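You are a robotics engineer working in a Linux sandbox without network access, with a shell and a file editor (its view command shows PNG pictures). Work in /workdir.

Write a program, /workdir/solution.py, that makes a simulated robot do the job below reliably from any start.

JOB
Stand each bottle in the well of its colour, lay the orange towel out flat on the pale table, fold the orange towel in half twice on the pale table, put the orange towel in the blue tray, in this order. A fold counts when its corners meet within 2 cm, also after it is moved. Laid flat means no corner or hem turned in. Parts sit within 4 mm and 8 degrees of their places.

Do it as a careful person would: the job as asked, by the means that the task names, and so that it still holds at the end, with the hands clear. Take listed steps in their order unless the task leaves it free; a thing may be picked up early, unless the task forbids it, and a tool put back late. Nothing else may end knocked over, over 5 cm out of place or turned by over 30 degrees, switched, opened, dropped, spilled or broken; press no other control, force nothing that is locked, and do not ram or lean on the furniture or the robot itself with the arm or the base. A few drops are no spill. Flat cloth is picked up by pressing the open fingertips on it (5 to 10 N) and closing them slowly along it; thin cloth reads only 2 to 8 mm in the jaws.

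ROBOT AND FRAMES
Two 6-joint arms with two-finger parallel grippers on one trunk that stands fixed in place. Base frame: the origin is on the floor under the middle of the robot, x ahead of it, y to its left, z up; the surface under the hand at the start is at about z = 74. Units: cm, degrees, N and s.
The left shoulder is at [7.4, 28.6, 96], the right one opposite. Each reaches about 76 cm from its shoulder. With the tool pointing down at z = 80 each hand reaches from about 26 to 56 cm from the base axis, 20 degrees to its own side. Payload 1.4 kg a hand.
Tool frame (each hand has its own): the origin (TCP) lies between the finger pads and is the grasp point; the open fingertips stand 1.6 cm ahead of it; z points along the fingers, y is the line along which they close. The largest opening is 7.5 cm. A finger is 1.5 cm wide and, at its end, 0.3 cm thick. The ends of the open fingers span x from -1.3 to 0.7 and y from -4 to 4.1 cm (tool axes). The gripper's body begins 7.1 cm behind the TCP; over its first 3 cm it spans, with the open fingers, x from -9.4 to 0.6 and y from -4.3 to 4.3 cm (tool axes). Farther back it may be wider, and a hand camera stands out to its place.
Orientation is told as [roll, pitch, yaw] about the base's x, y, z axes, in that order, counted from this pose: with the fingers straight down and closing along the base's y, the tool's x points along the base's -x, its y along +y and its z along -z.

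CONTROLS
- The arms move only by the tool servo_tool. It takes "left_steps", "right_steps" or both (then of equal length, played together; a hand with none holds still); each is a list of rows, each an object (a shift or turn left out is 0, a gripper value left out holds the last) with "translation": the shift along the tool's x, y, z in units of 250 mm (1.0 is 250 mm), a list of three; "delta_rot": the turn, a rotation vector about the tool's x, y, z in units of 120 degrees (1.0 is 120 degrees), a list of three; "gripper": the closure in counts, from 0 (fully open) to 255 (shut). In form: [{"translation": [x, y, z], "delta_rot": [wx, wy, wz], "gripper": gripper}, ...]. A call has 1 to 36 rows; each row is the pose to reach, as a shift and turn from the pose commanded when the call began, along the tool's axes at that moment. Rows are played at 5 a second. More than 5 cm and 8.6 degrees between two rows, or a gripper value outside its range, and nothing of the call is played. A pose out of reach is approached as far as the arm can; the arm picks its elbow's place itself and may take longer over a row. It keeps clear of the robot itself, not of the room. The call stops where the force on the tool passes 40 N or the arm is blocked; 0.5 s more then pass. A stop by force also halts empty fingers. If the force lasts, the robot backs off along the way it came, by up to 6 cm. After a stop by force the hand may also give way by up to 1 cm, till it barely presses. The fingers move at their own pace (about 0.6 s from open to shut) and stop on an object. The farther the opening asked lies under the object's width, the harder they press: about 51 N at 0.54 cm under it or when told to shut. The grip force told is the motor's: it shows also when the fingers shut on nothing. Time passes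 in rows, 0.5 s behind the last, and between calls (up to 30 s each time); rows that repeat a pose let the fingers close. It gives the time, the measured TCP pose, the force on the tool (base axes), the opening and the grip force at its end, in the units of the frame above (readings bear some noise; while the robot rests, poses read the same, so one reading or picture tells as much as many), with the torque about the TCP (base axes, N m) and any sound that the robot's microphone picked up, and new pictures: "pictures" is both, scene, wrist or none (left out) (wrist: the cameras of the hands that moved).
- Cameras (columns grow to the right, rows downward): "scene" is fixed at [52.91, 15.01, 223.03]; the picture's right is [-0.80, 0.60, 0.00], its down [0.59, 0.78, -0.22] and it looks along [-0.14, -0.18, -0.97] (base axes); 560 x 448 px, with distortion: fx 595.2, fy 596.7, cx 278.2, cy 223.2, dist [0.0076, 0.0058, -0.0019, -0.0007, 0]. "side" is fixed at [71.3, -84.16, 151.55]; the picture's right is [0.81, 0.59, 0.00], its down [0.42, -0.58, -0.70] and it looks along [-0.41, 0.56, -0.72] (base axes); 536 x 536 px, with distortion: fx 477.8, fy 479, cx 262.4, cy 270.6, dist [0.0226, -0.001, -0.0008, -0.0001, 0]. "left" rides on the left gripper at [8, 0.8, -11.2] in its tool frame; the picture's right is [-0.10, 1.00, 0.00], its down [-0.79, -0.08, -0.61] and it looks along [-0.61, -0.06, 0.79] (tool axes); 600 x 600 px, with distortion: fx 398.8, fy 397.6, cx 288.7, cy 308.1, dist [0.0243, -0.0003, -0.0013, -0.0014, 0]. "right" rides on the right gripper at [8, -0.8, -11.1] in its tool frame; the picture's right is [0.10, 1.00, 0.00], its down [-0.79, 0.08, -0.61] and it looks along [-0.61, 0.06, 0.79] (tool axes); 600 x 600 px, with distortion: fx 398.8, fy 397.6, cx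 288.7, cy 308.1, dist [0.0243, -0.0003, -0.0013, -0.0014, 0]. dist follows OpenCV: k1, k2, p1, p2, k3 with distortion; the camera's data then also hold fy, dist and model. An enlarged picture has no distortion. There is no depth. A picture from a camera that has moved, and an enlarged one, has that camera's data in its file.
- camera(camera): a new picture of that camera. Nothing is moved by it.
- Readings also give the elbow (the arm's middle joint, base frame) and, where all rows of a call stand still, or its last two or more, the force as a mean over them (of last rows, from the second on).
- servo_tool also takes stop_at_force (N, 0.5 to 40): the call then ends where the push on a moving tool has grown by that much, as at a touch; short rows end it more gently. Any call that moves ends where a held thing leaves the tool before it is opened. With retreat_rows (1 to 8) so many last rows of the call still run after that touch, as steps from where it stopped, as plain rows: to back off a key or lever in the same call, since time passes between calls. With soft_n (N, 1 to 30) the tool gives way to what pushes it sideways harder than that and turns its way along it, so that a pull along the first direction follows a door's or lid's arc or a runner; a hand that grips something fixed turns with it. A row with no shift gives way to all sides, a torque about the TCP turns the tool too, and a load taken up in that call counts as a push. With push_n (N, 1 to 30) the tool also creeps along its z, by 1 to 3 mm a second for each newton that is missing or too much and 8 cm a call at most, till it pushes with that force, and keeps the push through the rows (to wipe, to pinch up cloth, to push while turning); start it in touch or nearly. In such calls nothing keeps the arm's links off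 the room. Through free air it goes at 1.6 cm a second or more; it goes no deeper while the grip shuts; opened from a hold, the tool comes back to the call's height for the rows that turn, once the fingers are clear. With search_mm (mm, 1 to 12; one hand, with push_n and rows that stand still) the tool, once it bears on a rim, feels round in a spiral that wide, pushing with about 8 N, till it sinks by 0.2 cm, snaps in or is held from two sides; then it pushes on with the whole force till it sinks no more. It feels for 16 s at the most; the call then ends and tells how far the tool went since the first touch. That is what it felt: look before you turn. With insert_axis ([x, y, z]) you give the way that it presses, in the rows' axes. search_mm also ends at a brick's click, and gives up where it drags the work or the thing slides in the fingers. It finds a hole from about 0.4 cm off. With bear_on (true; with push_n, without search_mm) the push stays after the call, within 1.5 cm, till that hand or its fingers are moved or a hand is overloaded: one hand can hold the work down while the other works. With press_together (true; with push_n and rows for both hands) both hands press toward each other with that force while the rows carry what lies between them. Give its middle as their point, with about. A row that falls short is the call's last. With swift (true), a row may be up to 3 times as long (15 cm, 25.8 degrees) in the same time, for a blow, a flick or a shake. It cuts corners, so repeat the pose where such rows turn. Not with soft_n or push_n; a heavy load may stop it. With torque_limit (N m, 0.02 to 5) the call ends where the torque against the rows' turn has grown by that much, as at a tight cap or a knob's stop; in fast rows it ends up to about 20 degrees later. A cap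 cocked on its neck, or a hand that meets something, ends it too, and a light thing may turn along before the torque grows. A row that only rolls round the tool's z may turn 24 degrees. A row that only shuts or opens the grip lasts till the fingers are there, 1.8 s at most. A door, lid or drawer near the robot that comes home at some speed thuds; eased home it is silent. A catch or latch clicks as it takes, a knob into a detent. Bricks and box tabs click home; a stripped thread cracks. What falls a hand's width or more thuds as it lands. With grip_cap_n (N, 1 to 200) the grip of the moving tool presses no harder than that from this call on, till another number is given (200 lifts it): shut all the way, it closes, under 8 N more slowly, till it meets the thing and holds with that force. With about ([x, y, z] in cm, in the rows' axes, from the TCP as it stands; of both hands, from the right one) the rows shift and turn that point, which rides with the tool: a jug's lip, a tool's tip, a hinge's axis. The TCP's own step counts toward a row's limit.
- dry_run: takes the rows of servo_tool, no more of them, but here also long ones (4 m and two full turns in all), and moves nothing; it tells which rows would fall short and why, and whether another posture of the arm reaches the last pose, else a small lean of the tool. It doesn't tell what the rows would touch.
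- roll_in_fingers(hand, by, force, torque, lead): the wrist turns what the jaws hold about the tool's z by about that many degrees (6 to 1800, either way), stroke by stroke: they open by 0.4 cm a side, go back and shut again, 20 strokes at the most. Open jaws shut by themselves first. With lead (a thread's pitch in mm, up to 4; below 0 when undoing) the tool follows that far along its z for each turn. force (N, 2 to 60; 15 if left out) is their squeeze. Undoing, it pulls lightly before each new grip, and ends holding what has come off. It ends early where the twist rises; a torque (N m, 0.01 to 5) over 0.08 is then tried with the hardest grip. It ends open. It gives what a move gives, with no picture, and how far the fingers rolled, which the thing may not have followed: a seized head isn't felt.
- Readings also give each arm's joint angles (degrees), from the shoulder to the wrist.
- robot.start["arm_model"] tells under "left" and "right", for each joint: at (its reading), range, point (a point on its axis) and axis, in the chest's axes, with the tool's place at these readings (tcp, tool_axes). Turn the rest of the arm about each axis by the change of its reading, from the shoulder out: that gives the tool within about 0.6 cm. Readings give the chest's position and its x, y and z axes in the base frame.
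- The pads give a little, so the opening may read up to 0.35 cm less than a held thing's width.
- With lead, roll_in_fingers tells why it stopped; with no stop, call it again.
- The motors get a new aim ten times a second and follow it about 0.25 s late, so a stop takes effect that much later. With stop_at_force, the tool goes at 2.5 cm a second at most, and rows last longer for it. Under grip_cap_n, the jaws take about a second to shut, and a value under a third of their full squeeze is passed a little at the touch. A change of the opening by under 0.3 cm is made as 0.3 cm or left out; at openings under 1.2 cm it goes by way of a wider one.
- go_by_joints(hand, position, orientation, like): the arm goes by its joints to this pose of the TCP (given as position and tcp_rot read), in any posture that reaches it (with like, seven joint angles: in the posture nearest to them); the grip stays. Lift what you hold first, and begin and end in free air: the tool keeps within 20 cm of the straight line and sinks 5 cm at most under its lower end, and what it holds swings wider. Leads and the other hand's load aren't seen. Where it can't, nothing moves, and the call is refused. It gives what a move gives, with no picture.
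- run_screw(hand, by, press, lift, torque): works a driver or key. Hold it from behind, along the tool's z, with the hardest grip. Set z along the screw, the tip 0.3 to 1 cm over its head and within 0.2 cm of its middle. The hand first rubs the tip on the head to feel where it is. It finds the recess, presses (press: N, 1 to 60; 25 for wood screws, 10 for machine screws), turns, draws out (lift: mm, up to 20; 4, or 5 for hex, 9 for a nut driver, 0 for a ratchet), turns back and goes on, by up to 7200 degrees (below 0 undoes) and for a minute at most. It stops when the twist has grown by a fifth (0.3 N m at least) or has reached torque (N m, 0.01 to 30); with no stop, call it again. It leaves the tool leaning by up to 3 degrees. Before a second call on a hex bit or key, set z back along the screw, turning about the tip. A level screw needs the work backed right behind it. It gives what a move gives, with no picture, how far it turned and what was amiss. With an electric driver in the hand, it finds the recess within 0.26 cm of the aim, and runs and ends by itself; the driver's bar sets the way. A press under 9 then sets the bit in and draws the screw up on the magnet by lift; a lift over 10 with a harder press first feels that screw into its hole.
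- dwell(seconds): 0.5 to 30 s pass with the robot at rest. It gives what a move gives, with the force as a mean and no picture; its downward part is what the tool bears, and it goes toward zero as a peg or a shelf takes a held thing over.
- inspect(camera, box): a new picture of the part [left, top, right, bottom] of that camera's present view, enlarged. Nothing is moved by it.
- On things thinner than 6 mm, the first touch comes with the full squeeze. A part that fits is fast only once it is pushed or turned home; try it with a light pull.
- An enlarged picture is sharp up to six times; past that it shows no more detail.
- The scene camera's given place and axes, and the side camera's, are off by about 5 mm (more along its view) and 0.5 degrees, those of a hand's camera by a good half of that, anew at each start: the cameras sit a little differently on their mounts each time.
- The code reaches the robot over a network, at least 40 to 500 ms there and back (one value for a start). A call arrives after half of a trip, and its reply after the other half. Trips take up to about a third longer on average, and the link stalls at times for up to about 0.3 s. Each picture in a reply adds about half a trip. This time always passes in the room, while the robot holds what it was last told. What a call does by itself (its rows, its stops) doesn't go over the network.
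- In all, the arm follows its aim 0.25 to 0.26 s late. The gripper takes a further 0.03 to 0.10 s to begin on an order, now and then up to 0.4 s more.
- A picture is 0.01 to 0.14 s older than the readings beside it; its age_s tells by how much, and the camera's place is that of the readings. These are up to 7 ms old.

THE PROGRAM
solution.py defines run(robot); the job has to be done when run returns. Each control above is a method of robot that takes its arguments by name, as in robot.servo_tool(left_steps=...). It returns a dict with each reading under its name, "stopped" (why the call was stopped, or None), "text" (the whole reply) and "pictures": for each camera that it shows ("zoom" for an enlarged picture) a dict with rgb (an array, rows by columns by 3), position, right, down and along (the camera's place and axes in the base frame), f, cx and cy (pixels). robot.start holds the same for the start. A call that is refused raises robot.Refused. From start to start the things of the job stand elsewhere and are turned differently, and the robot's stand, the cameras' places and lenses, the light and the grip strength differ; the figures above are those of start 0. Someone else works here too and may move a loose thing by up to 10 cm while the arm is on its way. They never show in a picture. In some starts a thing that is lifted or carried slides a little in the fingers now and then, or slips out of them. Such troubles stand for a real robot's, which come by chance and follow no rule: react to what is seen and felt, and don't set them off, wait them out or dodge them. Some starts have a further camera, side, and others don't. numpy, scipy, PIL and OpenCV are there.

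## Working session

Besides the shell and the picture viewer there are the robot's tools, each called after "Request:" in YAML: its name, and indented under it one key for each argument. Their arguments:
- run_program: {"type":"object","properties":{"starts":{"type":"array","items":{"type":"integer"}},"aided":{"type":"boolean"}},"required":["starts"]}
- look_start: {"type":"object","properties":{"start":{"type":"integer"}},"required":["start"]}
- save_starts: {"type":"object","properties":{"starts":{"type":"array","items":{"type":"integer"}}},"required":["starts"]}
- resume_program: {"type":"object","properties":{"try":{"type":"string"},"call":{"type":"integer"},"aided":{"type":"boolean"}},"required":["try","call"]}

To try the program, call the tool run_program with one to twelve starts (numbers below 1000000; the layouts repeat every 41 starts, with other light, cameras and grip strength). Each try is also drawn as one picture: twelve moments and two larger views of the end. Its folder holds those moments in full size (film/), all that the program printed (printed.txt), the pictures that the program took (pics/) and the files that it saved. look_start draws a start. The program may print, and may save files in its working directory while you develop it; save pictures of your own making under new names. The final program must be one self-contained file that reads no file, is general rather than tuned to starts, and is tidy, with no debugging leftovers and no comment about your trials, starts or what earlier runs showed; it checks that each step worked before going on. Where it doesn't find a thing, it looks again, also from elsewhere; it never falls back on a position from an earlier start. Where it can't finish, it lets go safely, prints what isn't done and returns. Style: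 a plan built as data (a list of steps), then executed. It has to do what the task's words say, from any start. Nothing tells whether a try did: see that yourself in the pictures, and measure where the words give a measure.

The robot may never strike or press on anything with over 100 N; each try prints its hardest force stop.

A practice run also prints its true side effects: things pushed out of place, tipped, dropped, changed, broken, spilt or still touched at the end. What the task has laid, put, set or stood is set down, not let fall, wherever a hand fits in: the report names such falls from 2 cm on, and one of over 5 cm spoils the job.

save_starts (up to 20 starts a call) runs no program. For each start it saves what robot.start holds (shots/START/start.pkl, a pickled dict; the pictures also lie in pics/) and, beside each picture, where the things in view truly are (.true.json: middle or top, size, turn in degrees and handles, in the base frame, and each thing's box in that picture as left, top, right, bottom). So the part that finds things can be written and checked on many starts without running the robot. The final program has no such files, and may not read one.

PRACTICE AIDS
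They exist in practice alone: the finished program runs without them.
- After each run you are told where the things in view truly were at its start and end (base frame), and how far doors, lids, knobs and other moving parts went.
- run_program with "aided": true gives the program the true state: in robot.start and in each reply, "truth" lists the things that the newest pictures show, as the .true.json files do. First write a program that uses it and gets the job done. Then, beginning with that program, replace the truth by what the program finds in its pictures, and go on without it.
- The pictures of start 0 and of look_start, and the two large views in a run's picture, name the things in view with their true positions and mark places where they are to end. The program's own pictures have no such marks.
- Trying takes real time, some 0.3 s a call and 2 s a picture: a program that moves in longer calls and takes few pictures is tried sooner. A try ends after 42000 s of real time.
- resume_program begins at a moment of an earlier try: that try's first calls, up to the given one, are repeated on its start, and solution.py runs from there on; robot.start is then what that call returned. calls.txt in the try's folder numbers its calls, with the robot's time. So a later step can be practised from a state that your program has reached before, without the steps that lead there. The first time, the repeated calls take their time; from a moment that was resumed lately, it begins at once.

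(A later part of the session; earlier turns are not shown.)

View /workdir/viz/a.jpg

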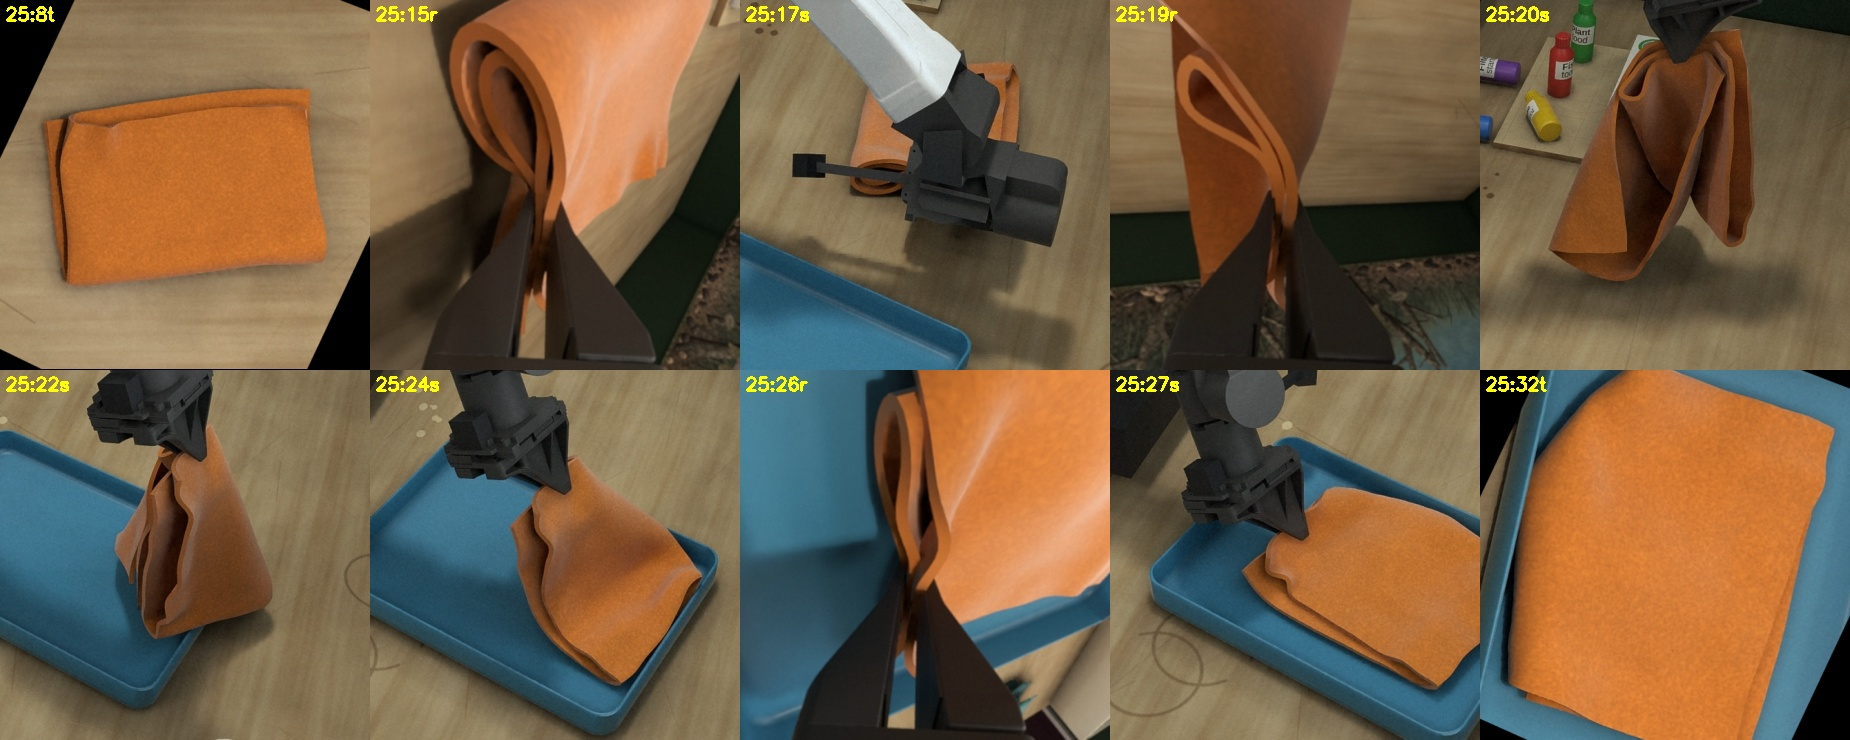

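```bash
cd /workdir
cat > src/t21.py <<'E'
PICS=True
def trial(rig, room, TILT, INSET):
    hand, obstacles = "right", room.obstacles()
    spine = edge_between(*fit_sheet(room.towel).corners[1:3])
    pinch = Pinch(placed(spine, [INSET, 0, 7.4*np.sin(np.radians(TILT))+0.3]), bearing(spine.R[:, 0]), 7.4, TILT)
    cost, poses = plan_pinches(rig, {hand: pinch}, obstacles, 4)
    dbg("put", TILT, cost, yaw_of(poses[hand].R), poses[hand].R[:, 2])
    hover(rig, poses, obstacles, pinch.opening)
    pose, inner = poses[hand], to_inner_finger(pinch, poses[hand].R)
    rig.travel({hand: [shifted(pose, z * UP - 0.8*spine.R[:,0]) for z in (2.5, 1, 0)]}, loaded=True)
    press = {"push_n": 6, "insert_axis": (-UP @ pose.R).tolist()}
    for widths in ([7.4]*6, np.arange(7.4, 5.3, -0.5), np.arange(5.4, 3.3, -0.5), np.r_[np.arange(3.4, 1.2, -0.5), 0]):
        base = Pose(rig.arms[hand].aim.p, pose.R)
        way = [shifted(base, inner * [1, 1, -1] * (widths[0] - width) / 2 + 0.12 * (1 - k % 2) * pose.R[:, 0] + (widths[-1]>7)*(k>3)*0.8*spine.R[:,0]) for k, width in enumerate(widths)]
        rig.move({hand: way[:1]*2+way}, opening=np.r_[widths[:1],widths[:1],widths], **press)
        rig.hand_view(hand)
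    low = Pose(rig.arms[hand].pose.p, pose.R)
    rig.travel({hand: [shifted(low, 6*UP+spine.R[:,0])]}, speed=8)
    dbg_hold(rig)
    rig.travel({hand: [shifted(low, 0.7*UP)]}, speed=8)
    slip_out(rig, hand, spine)
    survey_towel(rig, room, 4 * LAYER)
def run(robot):
    rig=resumed_rig(robot);room=Room();tries=Counter()
    survey_bench(rig,room);survey_towel(rig,room,4*LAYER)
    for t,i in ((52,3.6),(42,4.2),(32,4.6)): trial(rig,room,t,i)
E
python3 dev/build.py res t21
```

```text
2334 lines
```

Request:
resume_program:
  try: "040_start25"
  call: 136
  aided: true

```text
start 25: the program ran to its end; ended at 304 s after 67 calls; force stops 0; side effects: none; picture: runs/044_start25/film.png
truly, at the start (base frame, cm): white bottle holder middle [39.8, 26.2, 76.3], turned -88.0 degrees; green treatment bottle middle [30.5, 34.9, 78.9], turned -8.0 degrees; blue treatment bottle middle [21.0, 14.1, 75.4], turned -83.0 degrees; yellow treatment bottle middle [32.0, 15.0, 78.9], turned -72.0 degrees; purple treatment bottle middle [20.4, 27.3, 75.4], turned 93.0 degrees; red treatment bottle middle [30.0, 25.8, 78.9], turned 69.0 degrees; orange towel middle [33.2, -14.8, 76.2], its own corners [[42.5, -13.6, 74.3], [34.8, -4.2, 74.3], [26.6, -3.5, 77.4], [23.4, -24.1, 74.5]], 30% lying open; pale table top [50.0, -24.2, 74.0], turned 90.0 degrees; towel tray top [40.7, -44.9, 74.4], turned -103.0 degrees; small project board middle [34.8, 26.1, 74.4], turned -88.0 degrees; blue tray middle [40.7, -44.9, 75.7], turned -103.0 degrees
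truly, at the end (base frame, cm): white bottle holder middle [39.8, 26.2, 76.3], turned -88.0 degrees; green treatment bottle middle [30.5, 34.9, 78.9], turned -8.0 degrees; blue treatment bottle middle [21.0, 14.1, 75.4], turned -83.0 degrees; yellow treatment bottle middle [29.9, 18.3, 76.4], turned -147.0 degrees; purple treatment bottle middle [20.4, 27.3, 75.4], turned 93.0 degrees; red treatment bottle middle [30.0, 25.8, 78.9], turned 69.0 degrees; orange towel middle [49.4, -7.3, 75.3], its own corners [[57.5, -17.8, 75.4], [55.7, -17.6, 74.9], [56.6, -17.5, 74.3], [55.9, -17.5, 76.2]], 27% lying open; pale table top [50.0, -24.2, 74.0], turned 90.0 degrees; towel tray top [40.7, -44.9, 74.4], turned -103.0 degrees; blue tray middle [40.7, -44.9, 75.7], turned -103.0 degrees; small project board middle [34.8, 26.1, 74.4], turned -88.0 degrees
```

```bash
cd /workdir; python3 dev/s.py 044_start25 5 390 8 999 right; grep -E "TRUE|TOWEL|put|carry|push_n" runs/044_start25/log.txt | cut -c1-150 | head -70
```

```text
15
[8 0s] TOWEL area 347.55 at [49.4  -8.31] 6.63 sides [22.4  14.65 23.02 14.11] ragged 0.81 flaws [2.0, 0.4, 2.7, 0.9]
[8 0s]       TRUE [ 58.1 -19.3  75.6  57.  -18.4  75.   57.1 -18.8  74.3  56.2 -18.5  77.3] top 77.5 open 0.27 gaps03,12,01,23 [2.06 0.41 1.42 0.95]
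[8 0s] put 52 0.06 2.82 [ 0.03  0.79 -0.61]
[12 233s]    mv r tip [ 50.49 -18.61  76.71] err [-0.15 -0.34 -0.53] 1.73 F [-2.  -6.4  8.7] w 7.41 {'push_n': 6, 'insert_axis': [0.06435414790888742,
[14 235s]    mv r tip [ 50.4  -17.94  75.89] err [ 0.1   0.06 -0.02] 1.38 F [ 2.9 -9.4 10.9] w 5.33 {'push_n': 6, 'insert_axis': [0.06435414790888742,
[16 237s]    mv r tip [ 50.26 -17.31  75.12] err [0.03 0.02 0.02] 1.48 F [ 2.9 -7.2  7.4] w 3.35 {'push_n': 6, 'insert_axis': [0.06435414790888742, -0
[18 240s]    mv r tip [ 49.97 -15.55  74.5 ] err [-0.16  0.68  0.65] 4.13 F [ 0.1 -3.6  7.9] w 0.84 {'push_n': 6, 'insert_axis': [0.06435414790888742,
[22 243s]       TRUE [ 57.3 -17.5  80.2  56.1 -17.   78.9  56.  -17.6  77.2  55.7 -16.1  81.4] top 81.4 open 0.26 gaps03,12,01,23 [2.13 0.61 1.3  1.53
[28 251s] TOWEL area 348.45 at [49.28 -7.57] 6.26 sides [22.28 14.58 22.95 13.9 ] ragged 1.0 flaws [1.3, 0.6, 4.3, 0.9]
[28 251s]       TRUE [ 57.9 -18.5  75.6  56.6 -17.9  75.   56.4 -18.   74.3  56.1 -18.1  77.2] top 77.4 open 0.27 gaps03,12,01,23 [1.84 0.22 1.43 0.32
[28 251s] put 42 0.06 2.74 [ 0.05  0.67 -0.74]
[32 259s]    mv r tip [ 50.36 -17.89  76.27] err [-0.13 -0.52 -0.51] 0.9 F [-1.6 -7.  10.8] w 7.44 {'push_n': 6, 'insert_axis': [0.07767978659246057, 
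[34 262s]    mv r tip [ 50.37 -17.21  75.6 ] err [ 0.19 -0.05  0.02] 1.15 F [ 4.1 -7.  10.1] w 5.39 {'push_n': 6, 'insert_axis': [0.07767978659246057,
[36 264s]    mv r tip [ 50.28 -16.48  74.98] err [ 0.08 -0.02  0.05] 1.03 F [ 4.  -6.4  6.8] w 3.38 {'push_n': 6, 'insert_axis': [0.07767978659246057,
[38 267s]    mv r tip [ 49.94 -14.14  74.63] err [-0.21  1.02  0.72] 3.23 F [-1.5 -3.3 10. ] w 0.87 {'push_n': 6, 'insert_axis': [0.07767978659246057,
[41 268s]       TRUE [ 57.3 -16.4  80.3  55.9 -16.2  79.4  56.  -16.4  78.3  55.6 -15.   82.1] top 82.1 open 0.25 gaps03,12,01,23 [2.2  0.22 1.41 1.46
[47 277s] TOWEL area 351.98 at [49.2  -7.38] 6.09 sides [22.29 14.61 22.8  13.91] ragged 0.97 flaws [0.9, 3.0, 2.9, 0.9]
[47 277s]       TRUE [ 57.8 -18.2  75.2  56.  -18.1  74.9  56.7 -17.8  74.3  55.9 -18.5  76.9] top 77.3 open 0.27 gaps03,12,01,23 [1.92 0.76 1.8  1.06
[47 277s] put 32 0.06 3.94 [ 0.05  0.53 -0.84]
[51 285s]    mv r tip [ 50.26 -17.67  75.71] err [-0.05 -0.53 -0.56] 1.06 F [ 0.4 -6.4 11.6] w 7.44 {'push_n': 6, 'insert_axis': [0.08864516426829043,
[53 287s]    mv r tip [ 50.27 -17.02  75.21] err [ 0.2  -0.17  0.06] 1.33 F [ 3.8 -6.   9.4] w 5.42 {'push_n': 6, 'insert_axis': [0.08864516426829043,
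[55 289s]    mv r tip [ 50.15 -16.11  74.72] err [0.08 0.06 0.05] 1.04 F [ 4.5 -7.1  9.9] w 3.44 {'push_n': 6, 'insert_axis': [0.08864516426829043, -0
[57 292s]    mv r tip [ 49.85 -13.51  74.82] err [-0.14  1.1   0.95] 2.83 F [ 0.3 -4.4 12. ] w 0.71 {'push_n': 6, 'insert_axis': [0.08864516426829043,
[61 295s]       TRUE [ 56.2 -16.7  80.   54.1 -16.   79.7  55.7 -15.9  78.8  54.5 -15.2  80.3] top 82.3 open 0.24 gaps03,12,01,23 [2.27 1.6  2.21 1.39
[67 303s] TOWEL area 344.44 at [49.21 -6.83] 6.32 sides [22.2  14.06 22.89 13.91] ragged 1.01 flaws [0.9, 0.1, 3.4, 0.9]
[67 303s]       TRUE [ 57.5 -17.8  75.4  55.7 -17.6  74.9  56.6 -17.5  74.3  55.9 -17.5  76.2] top 77.9 open 0.27 gaps03,12,01,23 [1.63 0.91 1.81 0.7 
```

View /workdir/viz/a.jpg

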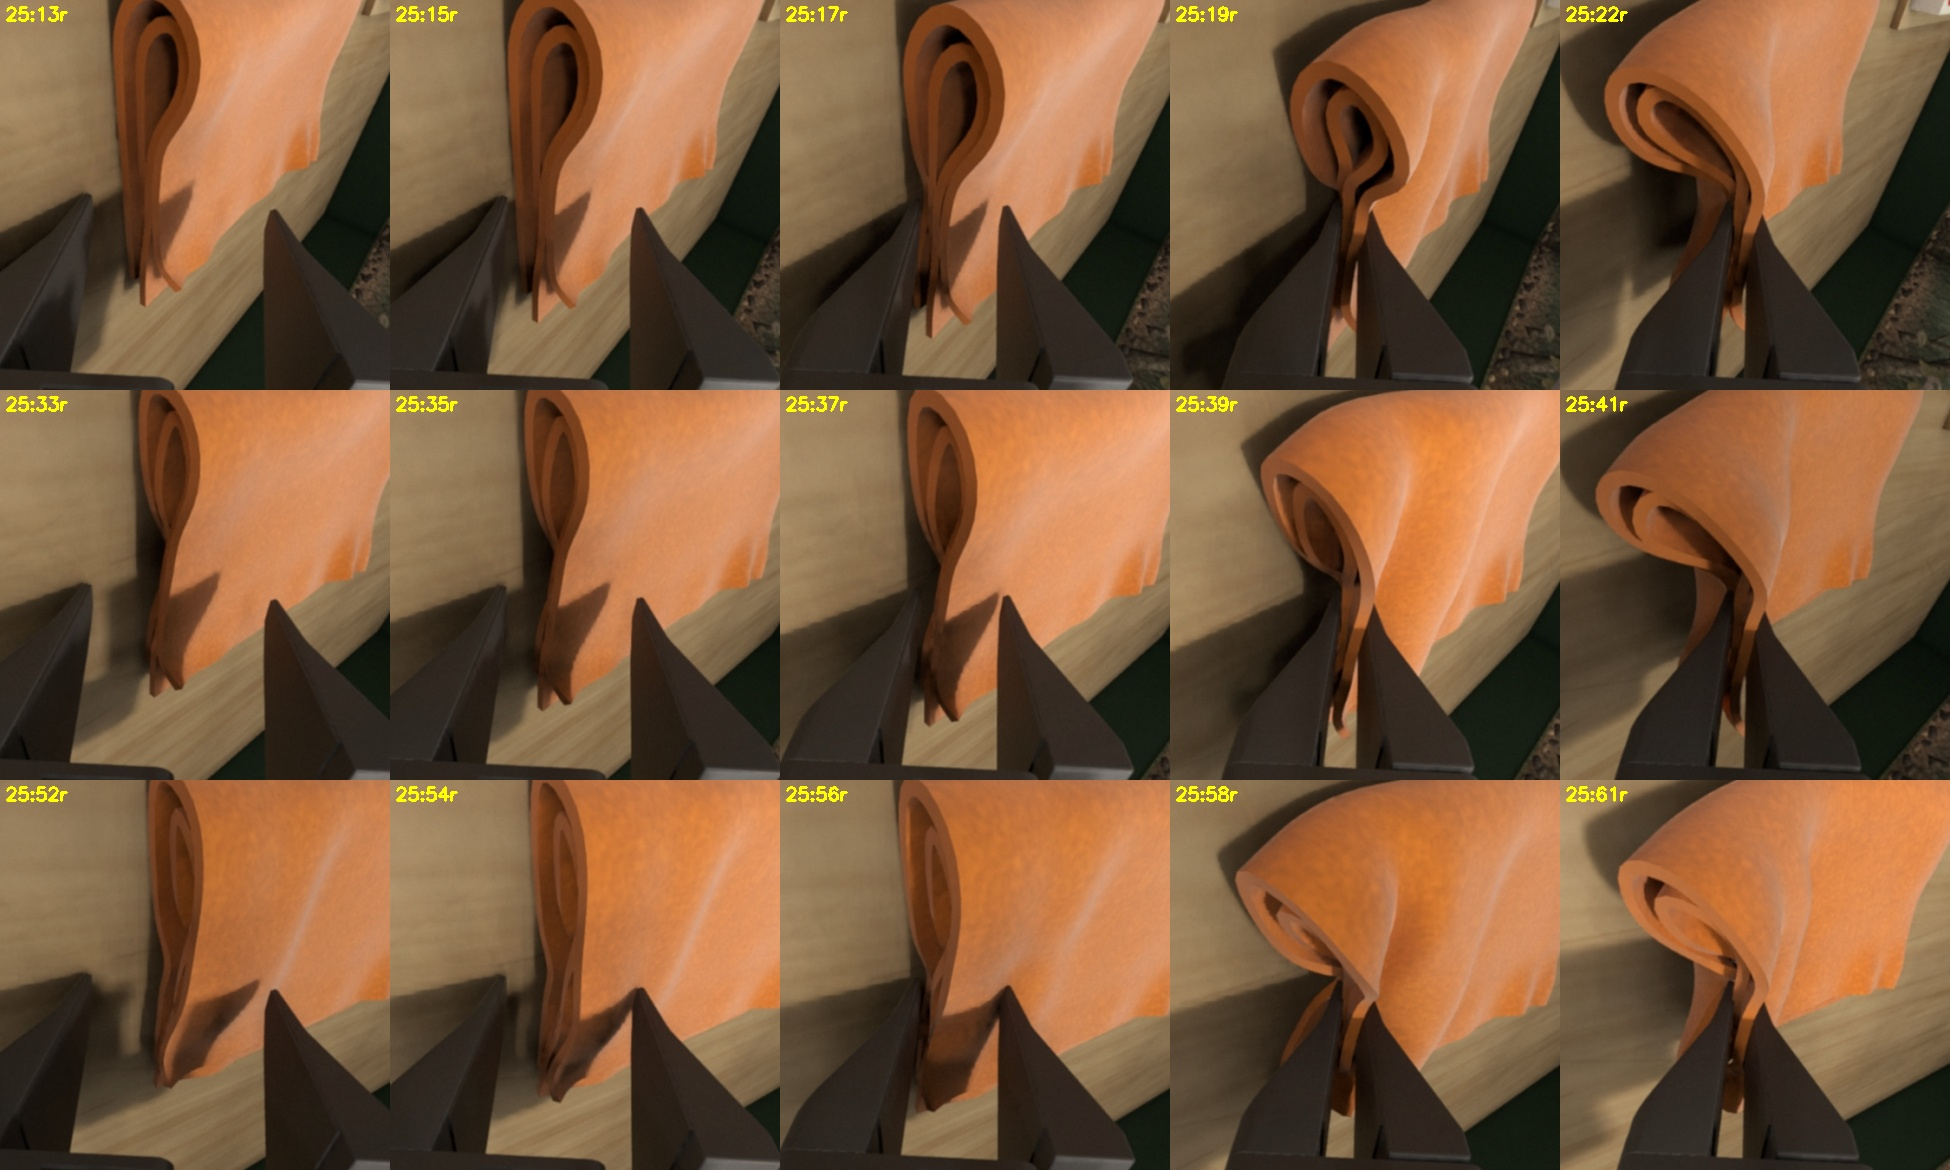

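```bash
cd /workdir
cat > src/t22.py <<'E'
PICS=True
def put_corner(rig, room, TILT=50, ANCHOR=(5,-7.4), SKEW=20):
    hand, obstacles = "right", room.obstacles()
    spine = edge_between(*fit_sheet(room.towel).corners[:2])
    way = spine.R @ heading(SKEW)
    pinch = Pinch(placed(spine, [*ANCHOR, 7.4*np.sin(np.radians(TILT))+0.3]), bearing(way), 7.4, TILT)
    pull = frame([ANCHOR[0]-0.5, ANCHOR[1], 0], bearing(np.array([7.3-ANCHOR[0]+0.5, -ANCHOR[1]])))
    def place():
        return Pose(placed(room.tray, [-1, 6.3, 0.4]), room.tray.R @ turn("z", -90))
    then = joined(shifted(place(), 3 * UP), inverted(spine))
    cost, poses = plan_pinches(rig, {hand: pinch}, obstacles, 4, {hand: then})
    dbg("put", cost, yaw_of(poses[hand].R), poses[hand].R[:, 2])
    back = shifted(poses[hand], -2*way)
    hover(rig, {hand: back}, obstacles, pinch.opening)
    pose, inner = poses[hand], to_inner_finger(pinch, poses[hand].R)
    rig.travel({hand: [shifted(back, z * UP) for z in (2.5, 1, 0)]}, loaded=True)
    press = {"push_n": 4, "insert_axis": (-UP @ pose.R).tolist()}
    widths = np.r_[[7.4] * 8, np.arange(7.4, 1.2, -0.5), 0]
    rig.move({hand: [shifted(pose, inner * [1, 1, -1] * (7.4 - width) / 2 + 0.12 * (1 - k % 2) * pose.R[:, 0] - np.clip((8-k)/2,0,2)*way) for k, width in enumerate(widths)]}, opening=widths, **press)
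    rig.travel({hand: [Pose(rig.arms[hand].pose.p + 3.5 * UP, pose.R)]}, speed=8)
    dbg_hold(rig, True)
    start = joined(spine, pull)
    def at(line, ahead, height, angle):
        line = joined(line, pull)
        return {hand: Pose(placed(line, [ahead, 0, height]), line.R @ turn("y", angle) @ start.R.T @ poses[hand].R)}, 20
    carry(rig, [at(spine, 2.5, 10, 28), at(spine, 8, 17, 55), at(spine, 13, 27, 70)], obstacles, speed=9)
    dbg_hold(rig, True)
    obstacles = room.obstacles(but=["tray"]) + tray_walls(room.tray)
    carry(rig, [at(place(), 22, 27, 65), at(place(), 23, 22.5, 60)], obstacles, speed=10, rest=2)
    dbg_side(rig, 18)
    carry(rig, [at(place(), 22, 20.3, 60), at(place(), 17, 18.3, 55), at(place(), 11, 15, 45)], obstacles, speed=5)
    dbg_side(rig, 18)
    carry(rig, [at(place(), 4, 8, 28), at(place(), 0, 2.0, 8)], obstacles, speed=6)
    dbg_hold(rig, True)
    slip_out(rig, hand, Pose(place().p, place().R @ turn("z", SKEW)))
    survey_towel(rig, room, 4 * LAYER)
def run(robot):
    rig=resumed_rig(robot);room=Room();tries=Counter()
    survey_bench(rig,room);survey_towel(rig,room,4*LAYER)
    put_corner(rig,room)
E
python3 dev/build.py res t22
```

```text
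2348 lines
```

Request:
resume_program:
  try: "040_start25"
  call: 136
  aided: true

```text
start 25: the program crashed; ended at 242 s after 16 calls; force stops 1, the hardest at 52 N; side effects: none; picture: runs/045_start25/film.png
truly, at the start (base frame, cm): white bottle holder middle [39.8, 26.2, 76.3], turned -88.0 degrees; green treatment bottle middle [30.5, 34.9, 78.9], turned -8.0 degrees; blue treatment bottle middle [21.0, 14.1, 75.4], turned -83.0 degrees; yellow treatment bottle middle [32.0, 15.0, 78.9], turned -72.0 degrees; purple treatment bottle middle [20.4, 27.3, 75.4], turned 93.0 degrees; red treatment bottle middle [30.0, 25.8, 78.9], turned 69.0 degrees; orange towel middle [33.2, -14.8, 76.2], its own corners [[42.5, -13.6, 74.3], [34.8, -4.2, 74.3], [26.6, -3.5, 77.4], [23.4, -24.1, 74.5]], 30% lying open; pale table top [50.0, -24.2, 74.0], turned 90.0 degrees; towel tray top [40.7, -44.9, 74.4], turned -103.0 degrees; small project board middle [34.8, 26.1, 74.4], turned -88.0 degrees; blue tray middle [40.7, -44.9, 75.7], turned -103.0 degrees
truly, at the end (base frame, cm): white bottle holder middle [39.8, 26.2, 76.3], turned -88.0 degrees; green treatment bottle middle [30.5, 34.9, 78.9], turned -8.0 degrees; blue treatment bottle middle [21.0, 14.1, 75.4], turned -83.0 degrees; yellow treatment bottle middle [29.9, 18.3, 76.4], turned -147.0 degrees; purple treatment bottle middle [20.4, 27.3, 75.4], turned 93.0 degrees; red treatment bottle middle [30.0, 25.8, 78.9], turned 69.0 degrees; orange towel middle [49.7, -8.7, 75.2], its own corners [[58.1, -19.3, 75.6], [57.0, -18.4, 75.0], [57.1, -18.8, 74.3], [56.2, -18.5, 77.3]], 27% lying open; pale table top [50.0, -24.2, 74.0], turned 90.0 degrees; towel tray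 top [40.7, -44.9, 74.4], turned -103.0 degrees; small project board middle [34.8, 26.1, 74.4], turned -88.0 degrees
Traceback (most recent call last):
  File "solution.py", line 2348, in run
    put_corner(rig,room)
    ~~~~~~~~~~^^^^^^^^^^
  File "solution.py", line 2334, in put_corner
    carry(rig, [at(spine, 2.5, 10, 28), at(spine, 8, 17, 55), at(spine, 13, 27, 70)], obstacles, speed=9)
    ~~~~~^^^^^^^^^^^^^^^^^^^^^^^^^^^^^^^^^^^^^^^^^^^^^^^^^^^^^^^^^^^^^^^^^^^^^^^^^^^^^^^^^^^^^^^^^^^^^^^^
  File "solution.py", line 1680, in carry
    check_hold(rig, ways)
    ~~~~~~~~~~^^^^^^^^^^^
  File "solution.py", line 1650, in check_hold
    raise Trouble(f"the {hand} hand holds no cloth")
<run_path>.Trouble: the right hand holds no cloth
```

```bash
cd /workdir; python3 dev/s.py 045_start25 5 370 8 999; grep -E "TRUE|TOWEL|put|carry|push_n" runs/045_start25/log.txt | cut -c1-170 | head -70
```

```text
2
[8 0s] TOWEL area 347.55 at [49.4  -8.31] 6.63 sides [22.4  14.65 23.02 14.11] ragged 0.81 flaws [2.0, 0.4, 2.7, 0.9]
[8 0s]       TRUE [ 58.1 -19.3  75.6  57.  -18.4  75.   57.1 -18.8  74.3  56.2 -18.5  77.3] top 77.5 open 0.27 gaps03,12,01,23 [2.06 0.41 1.42 0.95]
[8 0s] put 0.0 115.7 [ 0.69  0.33 -0.64]
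[12 236s]    mv r tip [ 45.08 -17.65  77.16] err [-2.92 -1.59  2.84] 1.16 F [-0.7 -0.5  2.6] w 7.41 {'push_n': 4, 'insert_axis': [0.0, 0.766044443118978, 0.64278760968653
[15 237s]       TRUE [ 58.1 -19.3  75.6  57.  -18.4  75.   57.1 -18.8  74.3  56.2 -18.5  77.3] top 77.5 open 0.27 gaps03,12,01,23 [2.06 0.41 1.42 0.95]
[15 237s]   carry [('r', array([ 48.13, -13.68,  84.  ]), array([0., 0., 0.]))] 0.26
[15 237s]   carry [('r', array([49.55, -8.37, 91.  ]), array([0., 0., 0.]))] 0.38
[15 237s]   carry [('r', array([ 50.85,  -3.54, 101.  ]), array([  0., -15.,  15.]))] 1.4
```

View /workdir/viz/a.jpg

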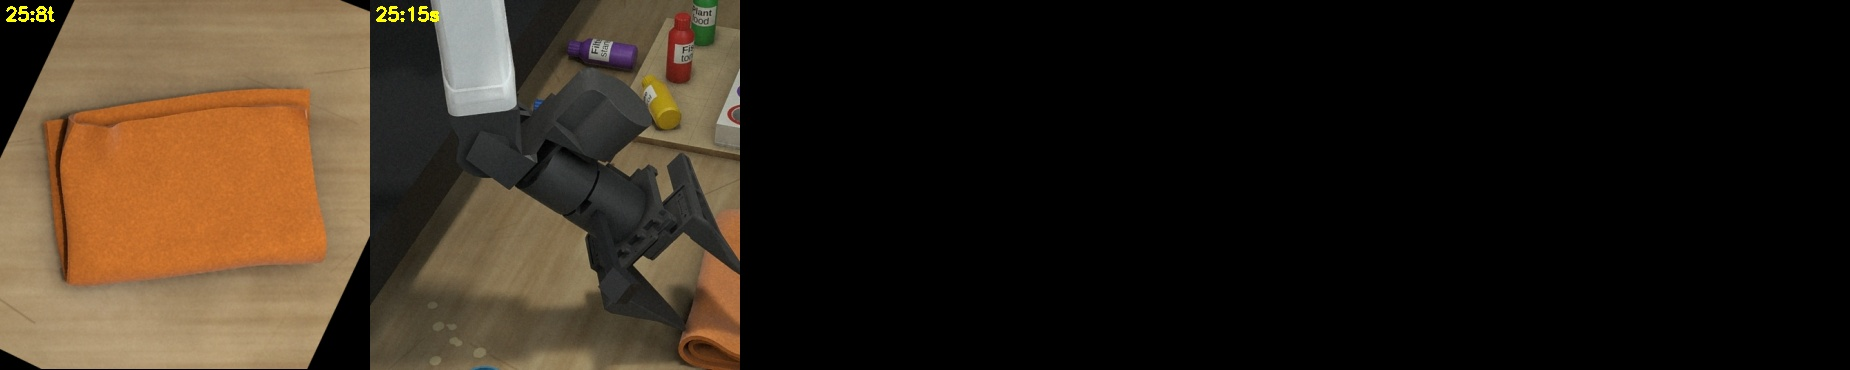

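```bash
cd /workdir
python3 - <<'E'
import sys; sys.path.insert(0,'dev')
from ed import *
s=open('src/t22.py').read()
a=s.index('    rig.travel({hand: [shifted(back'); b=s.index('    dbg_hold(rig, True)')
s=s[:a]+'''    descend(rig, hand, back, 0.2)
    rig.go(hand, shifted(rig.arms[hand].aim, 2*way), speed=4)
    rig.hand_view(hand)
    widths = np.r_[np.arange(7.4, 1.2, -0.5), 0]
    pose = rig.arms[hand].aim
    rig.move({hand: [shifted(pose, inner * [1, 1, -0.8] * (7.4 - max(width,1)) / 2) for width in widths]}, opening=widths)
    rig.travel({hand: [shifted(rig.arms[hand].aim, 3*UP)]}, speed=8)
'''+s[b:]
s=s.replace('+0.3])','+0.6])')
open('src/t22.py','w').write(s)
E
python3 dev/build.py res t22
```

```text
2350 lines
```

Request:
resume_program:
  try: "040_start25"
  call: 136
  aided: true

```text
start 25: the program ran to its end; ended at 266 s after 34 calls; force stops 0; side effects: none; picture: runs/046_start25/film.png
truly, at the start (base frame, cm): white bottle holder middle [39.8, 26.2, 76.3], turned -88.0 degrees; green treatment bottle middle [30.5, 34.9, 78.9], turned -8.0 degrees; blue treatment bottle middle [21.0, 14.1, 75.4], turned -83.0 degrees; yellow treatment bottle middle [32.0, 15.0, 78.9], turned -72.0 degrees; purple treatment bottle middle [20.4, 27.3, 75.4], turned 93.0 degrees; red treatment bottle middle [30.0, 25.8, 78.9], turned 69.0 degrees; orange towel middle [33.2, -14.8, 76.2], its own corners [[42.5, -13.6, 74.3], [34.8, -4.2, 74.3], [26.6, -3.5, 77.4], [23.4, -24.1, 74.5]], 30% lying open; pale table top [50.0, -24.2, 74.0], turned 90.0 degrees; towel tray top [40.7, -44.9, 74.4], turned -103.0 degrees; small project board middle [34.8, 26.1, 74.4], turned -88.0 degrees; blue tray middle [40.7, -44.9, 75.7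], turned -103.0 degrees
truly, at the end (base frame, cm): white bottle holder middle [39.8, 26.2, 76.3], turned -88.0 degrees; green treatment bottle middle [30.5, 34.9, 78.9], turned -8.0 degrees; blue treatment bottle middle [21.0, 14.1, 75.4], turned -83.0 degrees; yellow treatment bottle middle [29.9, 18.3, 76.4], turned -147.0 degrees; purple treatment bottle middle [20.4, 27.3, 75.4], turned 93.0 degrees; red treatment bottle middle [30.0, 25.8, 78.9], turned 69.0 degrees; orange towel middle [42.0, -43.0, 75.7], its own corners [[30.4, -49.5, 75.6], [33.1, -50.4, 75.7], [32.0, -49.6, 74.7], [30.1, -47.4, 77.5]], 28% lying open; pale table top [50.0, -24.2, 74.0], turned 90.0 degrees; towel tray top [40.7, -44.9, 74.4], turned -103.0 degrees; blue tray middle [40.7, -44.9, 75.7], turned -103.0 degrees; small project board middle [34.8, 26.1, 74.4], turned -88.0 degrees; folded teal t-shirt middle [32.9, -86.9, 76.9], turned -89.0 degrees
```

```bash
cd /workdir; python3 dev/s.py 046_start25 6 320 8 999; grep -E "TRUE|TOWEL|put|carry|push_n" runs/046_start25/log.txt | cut -c1-170 | head -70;  grep -E "mv" runs/046_start25/log.txt | sed -n 3,9p | cut -c1-120
```

```text
11
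[8 0s] TOWEL area 347.55 at [49.4  -8.31] 6.63 sides [22.4  14.65 23.02 14.11] ragged 0.81 flaws [2.0, 0.4, 2.7, 0.9]
[8 0s]       TRUE [ 58.1 -19.3  75.6  57.  -18.4  75.   57.1 -18.8  74.3  56.2 -18.5  77.3] top 77.5 open 0.27 gaps03,12,01,23 [2.06 0.41 1.42 0.95]
[8 0s] put 0.0 115.7 [ 0.69  0.33 -0.64]
[18 237s]       TRUE [ 58.8 -19.   76.5  57.9 -18.   75.6  58.2 -18.4  74.4  56.7 -18.3  78. ] top 81.0 open 0.25 gaps03,12,01,23 [2.21 0.5  1.35 1.5 ]
[18 237s]   carry [('r', array([ 48.13, -13.68,  84.  ]), array([0., 0., 0.]))] 0.24
[18 237s]   carry [('r', array([49.55, -8.37, 91.  ]), array([0., 0., 0.]))] 0.38
[18 237s]   carry [('r', array([ 50.85,  -3.54, 101.  ]), array([  0., -15.,  15.]))] 1.4
[21 242s]       TRUE [ 60.3  -1.3  98.1  60.5  -4.1  93.3  60.2 -11.5  95.   53.   -0.2  95.7] top 103.7 open 0.11 gaps03,12,01,23 [ 7.38  7.41  2.81 13.4 ]
[21 242s]   carry [('r', array([ 51.42, -53.17, 101.4 ]), array([-30., -30.,  30.]))] 7.19
[21 242s]   carry [('r', array([ 52.25, -53.73,  96.9 ]), array([-15., -30.,  30.]))] 5.08
[24 250s]       TRUE [ 46.7 -60.3  92.8  49.3 -61.3  89.1  46.2 -58.7  88.5  49.5 -61.1  95.4] top 101.9 open 0.11 gaps03,12,01,23 [2.91 4.05 2.79 4.08]
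[24 250s]   carry [('r', array([ 51.42, -53.17,  94.7 ]), array([  0., -30.,  30.]))] 4.52
[24 250s]   carry [('r', array([ 47.25, -50.41,  92.7 ]), array([  0., -15.,  30.]))] 2.83
[24 250s]   carry [('r', array([ 42.26, -47.09,  89.4 ]), array([ -0., -15.,  -0.]))] 0.69
[26 254s]       TRUE [ 35.1 -52.6  82.7  37.5 -52.2  78.8  34.7 -48.8  78.8  37.1 -53.   85. ] top 92.8 open 0.14 gaps03,12,01,23 [2.04 4.4  2.43 4.84]
[26 254s]   carry [('r', array([ 36.43, -43.21,  82.4 ]), array([0., 0., 0.]))] 0.1
[26 254s]   carry [('r', array([ 33.09, -41.  ,  76.4 ]), array([15.,  0., -0.]))] 0.7
[29 258s]       TRUE [ 31.3 -51.2  75.4  34.1 -52.   75.8  32.9 -51.4  74.7  31.2 -50.2  77.3] top 79.5 open 0.26 gaps03,12,01,23 [1.   1.34 2.91 2.08]
[34 265s] TOWEL area 345.25 at [ 41.86 -43.04] -5.8 sides [14.25 20.92 15.54 22.32] ragged 1.44 flaws [3.4, 9.5, 22.9, 0.6, 0.5]
[34 265s]       TRUE [ 30.4 -49.5  75.6  33.1 -50.4  75.7  32.  -49.6  74.7  30.1 -47.4  77.5] top 77.8 open 0.28 gaps03,12,01,23 [2.12 1.36 2.85 2.91]
[11 232s]    mv r tip [ 43.85 -18.02  77.5 ] err [-0.18 -0.07  0.06] 0.33 F [-1.2 -0.2  1.5] w 7.41   
[12 233s]    mv r tip [ 45.75 -17.09  77.58] err [-0.09 -0.01  0.14] 0.45 F [ 0.  -1.3  1.2] w 7.41   
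[14 236s]    mv r tip [ 47.78 -16.02  75.94] err [0.09 0.16 0.46] 0.91 F [-0.5 -0.5  1.5] w 0.9   
[15 237s]    mv r tip [ 47.6  -16.1   78.44] err [-0.16 -0.07 -0.48] 0.96 F [ 0.4 -0.3 -1.7] w 0.84   
[19 242s]    mv r tip [ 50.82  -3.56 100.7 ] err [-0.02 -0.03 -0.28] 2.12 F [ 0.3 -0.6 -2.2] w 0.84   
[23 250s]    mv r tip [ 53.03 -53.87  98.99] err [ 0.75 -0.09  2.05] 2.9 F [-0.8  0.  -1.3] w 0.81   
[25 254s]    mv r tip [ 42.33 -47.06  89.44] err [0.08 0.02 0.05] 1.48 F [-2.2  1.1 -0.1] w 0.81   
```

View /workdir/viz/a.jpg

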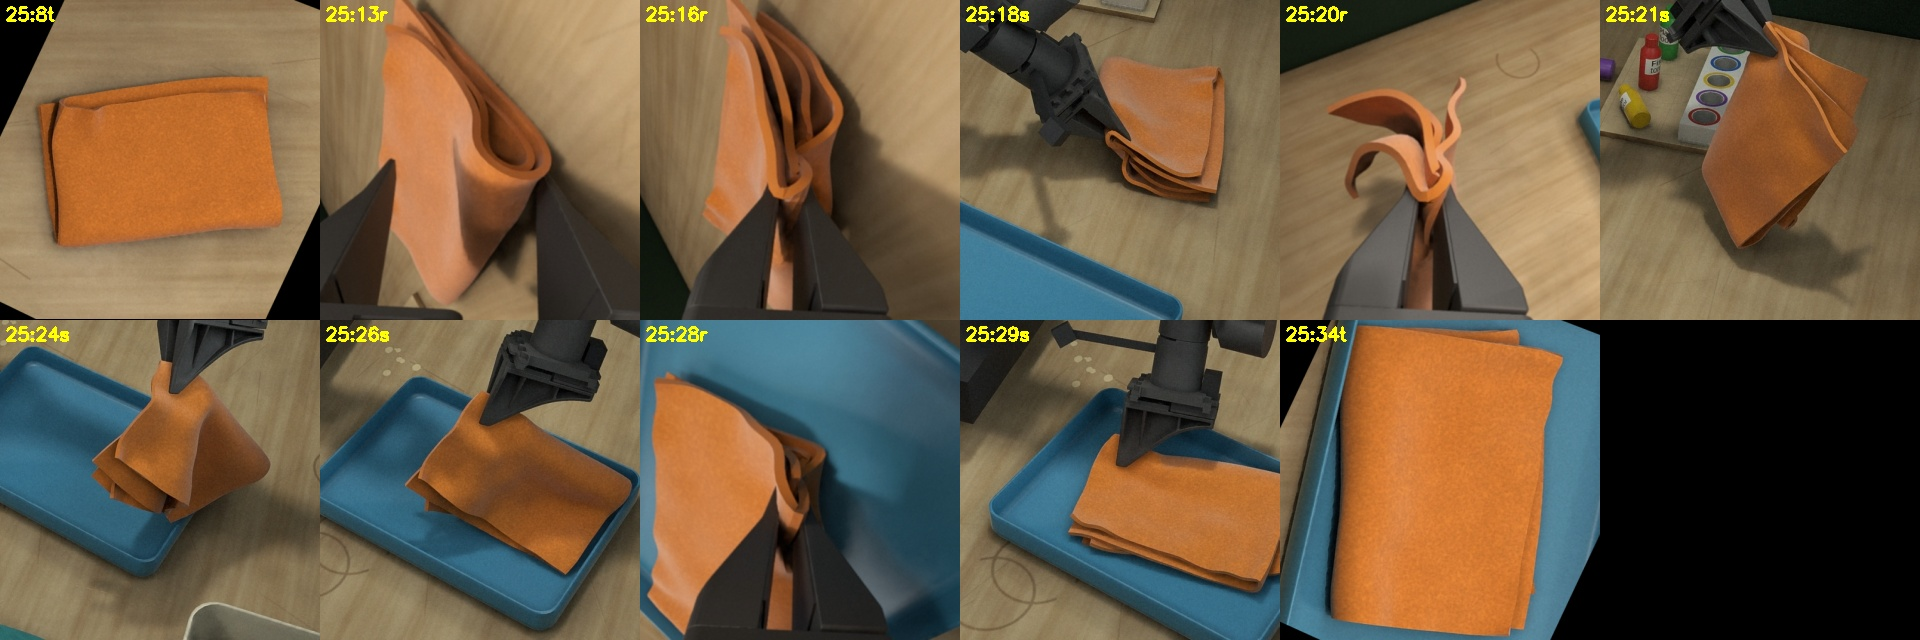

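```bash
cd /workdir
cat > src/t23.py <<'E'
PICS=True
def put_swing(rig, room, TILT=52, X=8.5, FLIP=-90, IN=3.4):
    hand, obstacles = "right", room.obstacles()
    c = fit_sheet(room.towel).corners
    spine = Pose(c[1]*[1,1,0]+TABLE_Z*UP, edge_between(*c[:2]).R)
    def scoop(x, y, way, width):
        R = spine.R @ attitude(way + FLIP, 0, -np.sign(FLIP) * TILT)
        return tip_pose(placed(spine, [x, y, 0.6]) + R[:, 1] * np.sign(R[2, 1]) * width / 2, R)
    path = [scoop(*p) for p in ((-1.6, 1.4, 25, 6), (2.5, 3.2, 25, 6), (5, IN, 55, 6), (X, IN, 88, 6))]
    dbg('cost', awkwardness(rig, hand, stacked(path), obstacles, 6.0))
    hover(rig, {hand: path[0]}, obstacles, 6.0)
    descend(rig, hand, path[0], 0.2)
    for pose in path[1:]:
        rig.go(hand, pose, speed=4)
        rig.hand_view(hand); dbg('     ', *_true_towel())
    widths = np.r_[np.arange(6, 1.2, -0.5), 0]
    rig.move({hand: [scoop(X, IN + 0.5*np.clip(3-w,0,2), 88, max(w, 1)) for w in widths]}, opening=widths)
    pose = rig.arms[hand].aim
    rig.travel({hand: [shifted(pose, 3*UP)]}, speed=8)
    dbg_hold(rig, True)
    start = Pose(placed(spine, [X, 0, 0]), spine.R @ turn("z", 90))
    def place():
        return Pose(placed(room.tray, [-11.5, 7.3-X, 0.4]), room.tray.R)
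    def at(line, ahead, height, angle):
        return {hand: Pose(placed(line, [ahead, (X-7.3)/8*(ahead-4), height]), line.R @ turn("y", angle) @ start.R.T @ pose.R)}, 20
    carry(rig, [at(start, 6, 10, 25), at(start, 11, 18, 45), at(start, 14, 27, 52)], obstacles, speed=9)
    dbg_hold(rig, True)
    obstacles = room.obstacles(but=["tray"]) + tray_walls(room.tray)
    carry(rig, [at(place(), 24, 27, 40), at(place(), 25, 22, 30)], obstacles, speed=10, rest=2)
    dbg_side(rig, 18)
    carry(rig, [at(place(), 24.5, 19.5, 30), at(place(), 20, 17.3, 30), at(place(), 15, 14, 25)], obstacles, speed=5)
    dbg_side(rig, 18)
    carry(rig, [at(place(), 8, 7, 20), at(place(), 4, 1.8, 10)], obstacles, speed=6)
    dbg_hold(rig, True)
    slip_out(rig, hand, place())
    survey_towel(rig, room, 4 * LAYER)
def run(robot):
    rig=resumed_rig(robot);room=Room();tries=Counter()
    survey_bench(rig,room);survey_towel(rig,room,4*LAYER)
    put_swing(rig,room)
E
python3 dev/build.py res t23
```

```text
2348 lines
```

Request:
resume_program:
  try: "040_start25"
  call: 136
  aided: true

```text
start 25: the program ran to its end; ended at 266 s after 38 calls; force stops 0; side effects: none; picture: runs/047_start25/film.png
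truly, at the start (base frame, cm): white bottle holder middle [39.8, 26.2, 76.3], turned -88.0 degrees; green treatment bottle middle [30.5, 34.9, 78.9], turned -8.0 degrees; blue treatment bottle middle [21.0, 14.1, 75.4], turned -83.0 degrees; yellow treatment bottle middle [32.0, 15.0, 78.9], turned -72.0 degrees; purple treatment bottle middle [20.4, 27.3, 75.4], turned 93.0 degrees; red treatment bottle middle [30.0, 25.8, 78.9], turned 69.0 degrees; orange towel middle [33.2, -14.8, 76.2], its own corners [[42.5, -13.6, 74.3], [34.8, -4.2, 74.3], [26.6, -3.5, 77.4], [23.4, -24.1, 74.5]], 30% lying open; pale table top [50.0, -24.2, 74.0], turned 90.0 degrees; towel tray top [40.7, -44.9, 74.4], turned -103.0 degrees; small project board middle [34.8, 26.1, 74.4], turned -88.0 degrees; blue tray middle [40.7, -44.9, 75.7], turned -103.0 degrees
truly, at the end (base frame, cm): white bottle holder middle [39.8, 26.2, 76.3], turned -88.0 degrees; green treatment bottle middle [30.5, 34.9, 78.9], turned -8.0 degrees; blue treatment bottle middle [21.0, 14.1, 75.4], turned -83.0 degrees; yellow treatment bottle middle [29.9, 18.3, 76.4], turned -147.0 degrees; purple treatment bottle middle [20.4, 27.3, 75.4], turned 93.0 degrees; red treatment bottle middle [30.0, 25.8, 78.9], turned 69.0 degrees; orange towel middle [38.8, -44.4, 75.9], its own corners [[30.0, -54.2, 76.5], [30.5, -52.7, 74.7], [34.7, -53.0, 74.7], [28.9, -52.4, 76.7]], 28% lying open; pale table top [50.0, -24.2, 74.0], turned 90.0 degrees; towel tray top [40.7, -44.9, 74.4], turned -103.0 degrees; blue tray middle [40.7, -44.9, 75.7], turned -103.0 degrees; small project board middle [34.8, 26.1, 74.4], turned -88.0 degrees; folded teal t-shirt middle [32.9, -86.9, 76.9], turned -89.0 degrees
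```

```bash
cd /workdir; python3 dev/s.py 047_start25 6 320 9 999; grep -E "TRUE|TOWEL|cost|carry|push_n" runs/047_start25/log.txt | cut -c1-170 | head -70
```

```text
12
[8 0s] TOWEL area 347.55 at [49.4  -8.31] 6.63 sides [22.4  14.65 23.02 14.11] ragged 0.81 flaws [2.0, 0.4, 2.7, 0.9]
[8 0s]       TRUE [ 58.1 -19.3  75.6  57.  -18.4  75.   57.1 -18.8  74.3  56.2 -18.5  77.3] top 77.5 open 0.27 gaps03,12,01,23 [2.06 0.41 1.42 0.95]
[8 0s] cost [0.06 0.   0.   0.  ]
[14 233s]       TRUE [ 58.1 -19.3  75.6  57.  -18.4  74.9  57.1 -18.8  74.3  56.3 -18.4  77.2] top 79.2 open 0.26 gaps03,12,01,23 [2.01 0.41 1.42 0.89]
[16 234s]       TRUE [ 59.4 -18.4  75.5  58.2 -17.6  74.9  58.3 -18.   74.3  57.6 -17.6  77.2] top 79.9 open 0.25 gaps03,12,01,23 [1.97 0.41 1.44 0.81]
[18 236s]       TRUE [ 62.4 -16.   75.5  61.1 -15.5  74.9  61.2 -15.9  74.3  60.5 -15.5  77.2] top 80.0 open 0.25 gaps03,12,01,23 [1.96 0.41 1.39 0.81]
[23 240s]       TRUE [ 62.7 -15.7  76.2  61.4 -15.3  75.8  61.5 -15.9  75.   61.1 -14.7  79.6] top 81.4 open 0.25 gaps03,12,01,23 [1.89 0.61 1.36 1.26]
[23 240s]   carry [('r', array([ 50.94, -13.54,  84.  ]), array([0., 0., 0.]))] 0.07
[23 240s]   carry [('r', array([49.7 , -8.64, 92.  ]), array([  0., -15.,   0.]))] 0.67
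[23 240s]   carry [('r', array([ 48.95,  -5.7 , 101.  ]), array([ -0., -30.,   0.]))] 2.28
[26 244s]       TRUE [ 58.9  -6.3 104.3  58.9  -6.  102.6  58.5  -8.4 101.8  54.6  -0.5 105.8] top 106.1 open 0.07 gaps03,12,01,23 [7.22 2.43 0.3  8.81]
[26 244s]   carry [('r', array([ 53.47, -45.65, 101.4 ]), array([  0., -15.,   0.]))] 1.08
[26 244s]   carry [('r', array([ 54.48, -45.73,  96.4 ]), array([0., 0., 0.]))] 0.0
[28 251s]       TRUE [ 47.8 -54.   94.3  49.8 -54.5  92.6  51.2 -55.   87.4  52.  -55.6  97.6] top 102.1 open 0.13 gaps03,12,01,23 [4.49 1.49 2.06 1.  ]
[28 251s]   carry [('r', array([ 53.97, -45.69,  93.9 ]), array([0., 0., 0.]))] 0.01
[28 251s]   carry [('r', array([ 49.44, -45.35,  91.7 ]), array([0., 0., 0.]))] 0.04
[28 251s]   carry [('r', array([ 44.39, -44.97,  88.4 ]), array([0., 0., 0.]))] 0.07
[30 255s]       TRUE [ 37.7 -52.7  84.9  38.8 -51.5  82.7  39.9 -51.6  77.2  41.6 -53.7  87.8] top 92.5 open 0.17 gaps03,12,01,23 [4.03 1.1  1.63 2.7 ]
[30 255s]   carry [('r', array([ 37.34, -44.43,  81.4 ]), array([0., 0., 0.]))] 0.11
[30 255s]   carry [('r', array([ 33.3 , -44.13,  76.2 ]), array([ 0., 15.,  0.]))] 0.58
[33 259s]       TRUE [ 32.5 -54.7  77.2  32.6 -53.   75.5  37.  -53.4  74.7  32.2 -52.8  78. ] top 80.9 open 0.25 gaps03,12,01,23 [1.92 4.42 1.7  4.84]
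[38 265s] TOWEL area 349.21 at [ 39.04 -45.1 ] 10.93 sides [13.83 20.5  15.1  21.88] ragged 2.24 flaws [3.6, 2.1, 1.6, 2.7]
[38 265s]       TRUE [ 30.  -54.2  76.5  30.5 -52.7  74.7  34.7 -53.   74.7  28.9 -52.4  76.7] top 78.1 open 0.28 gaps03,12,01,23 [2.11 4.21 1.58 5.83]
```

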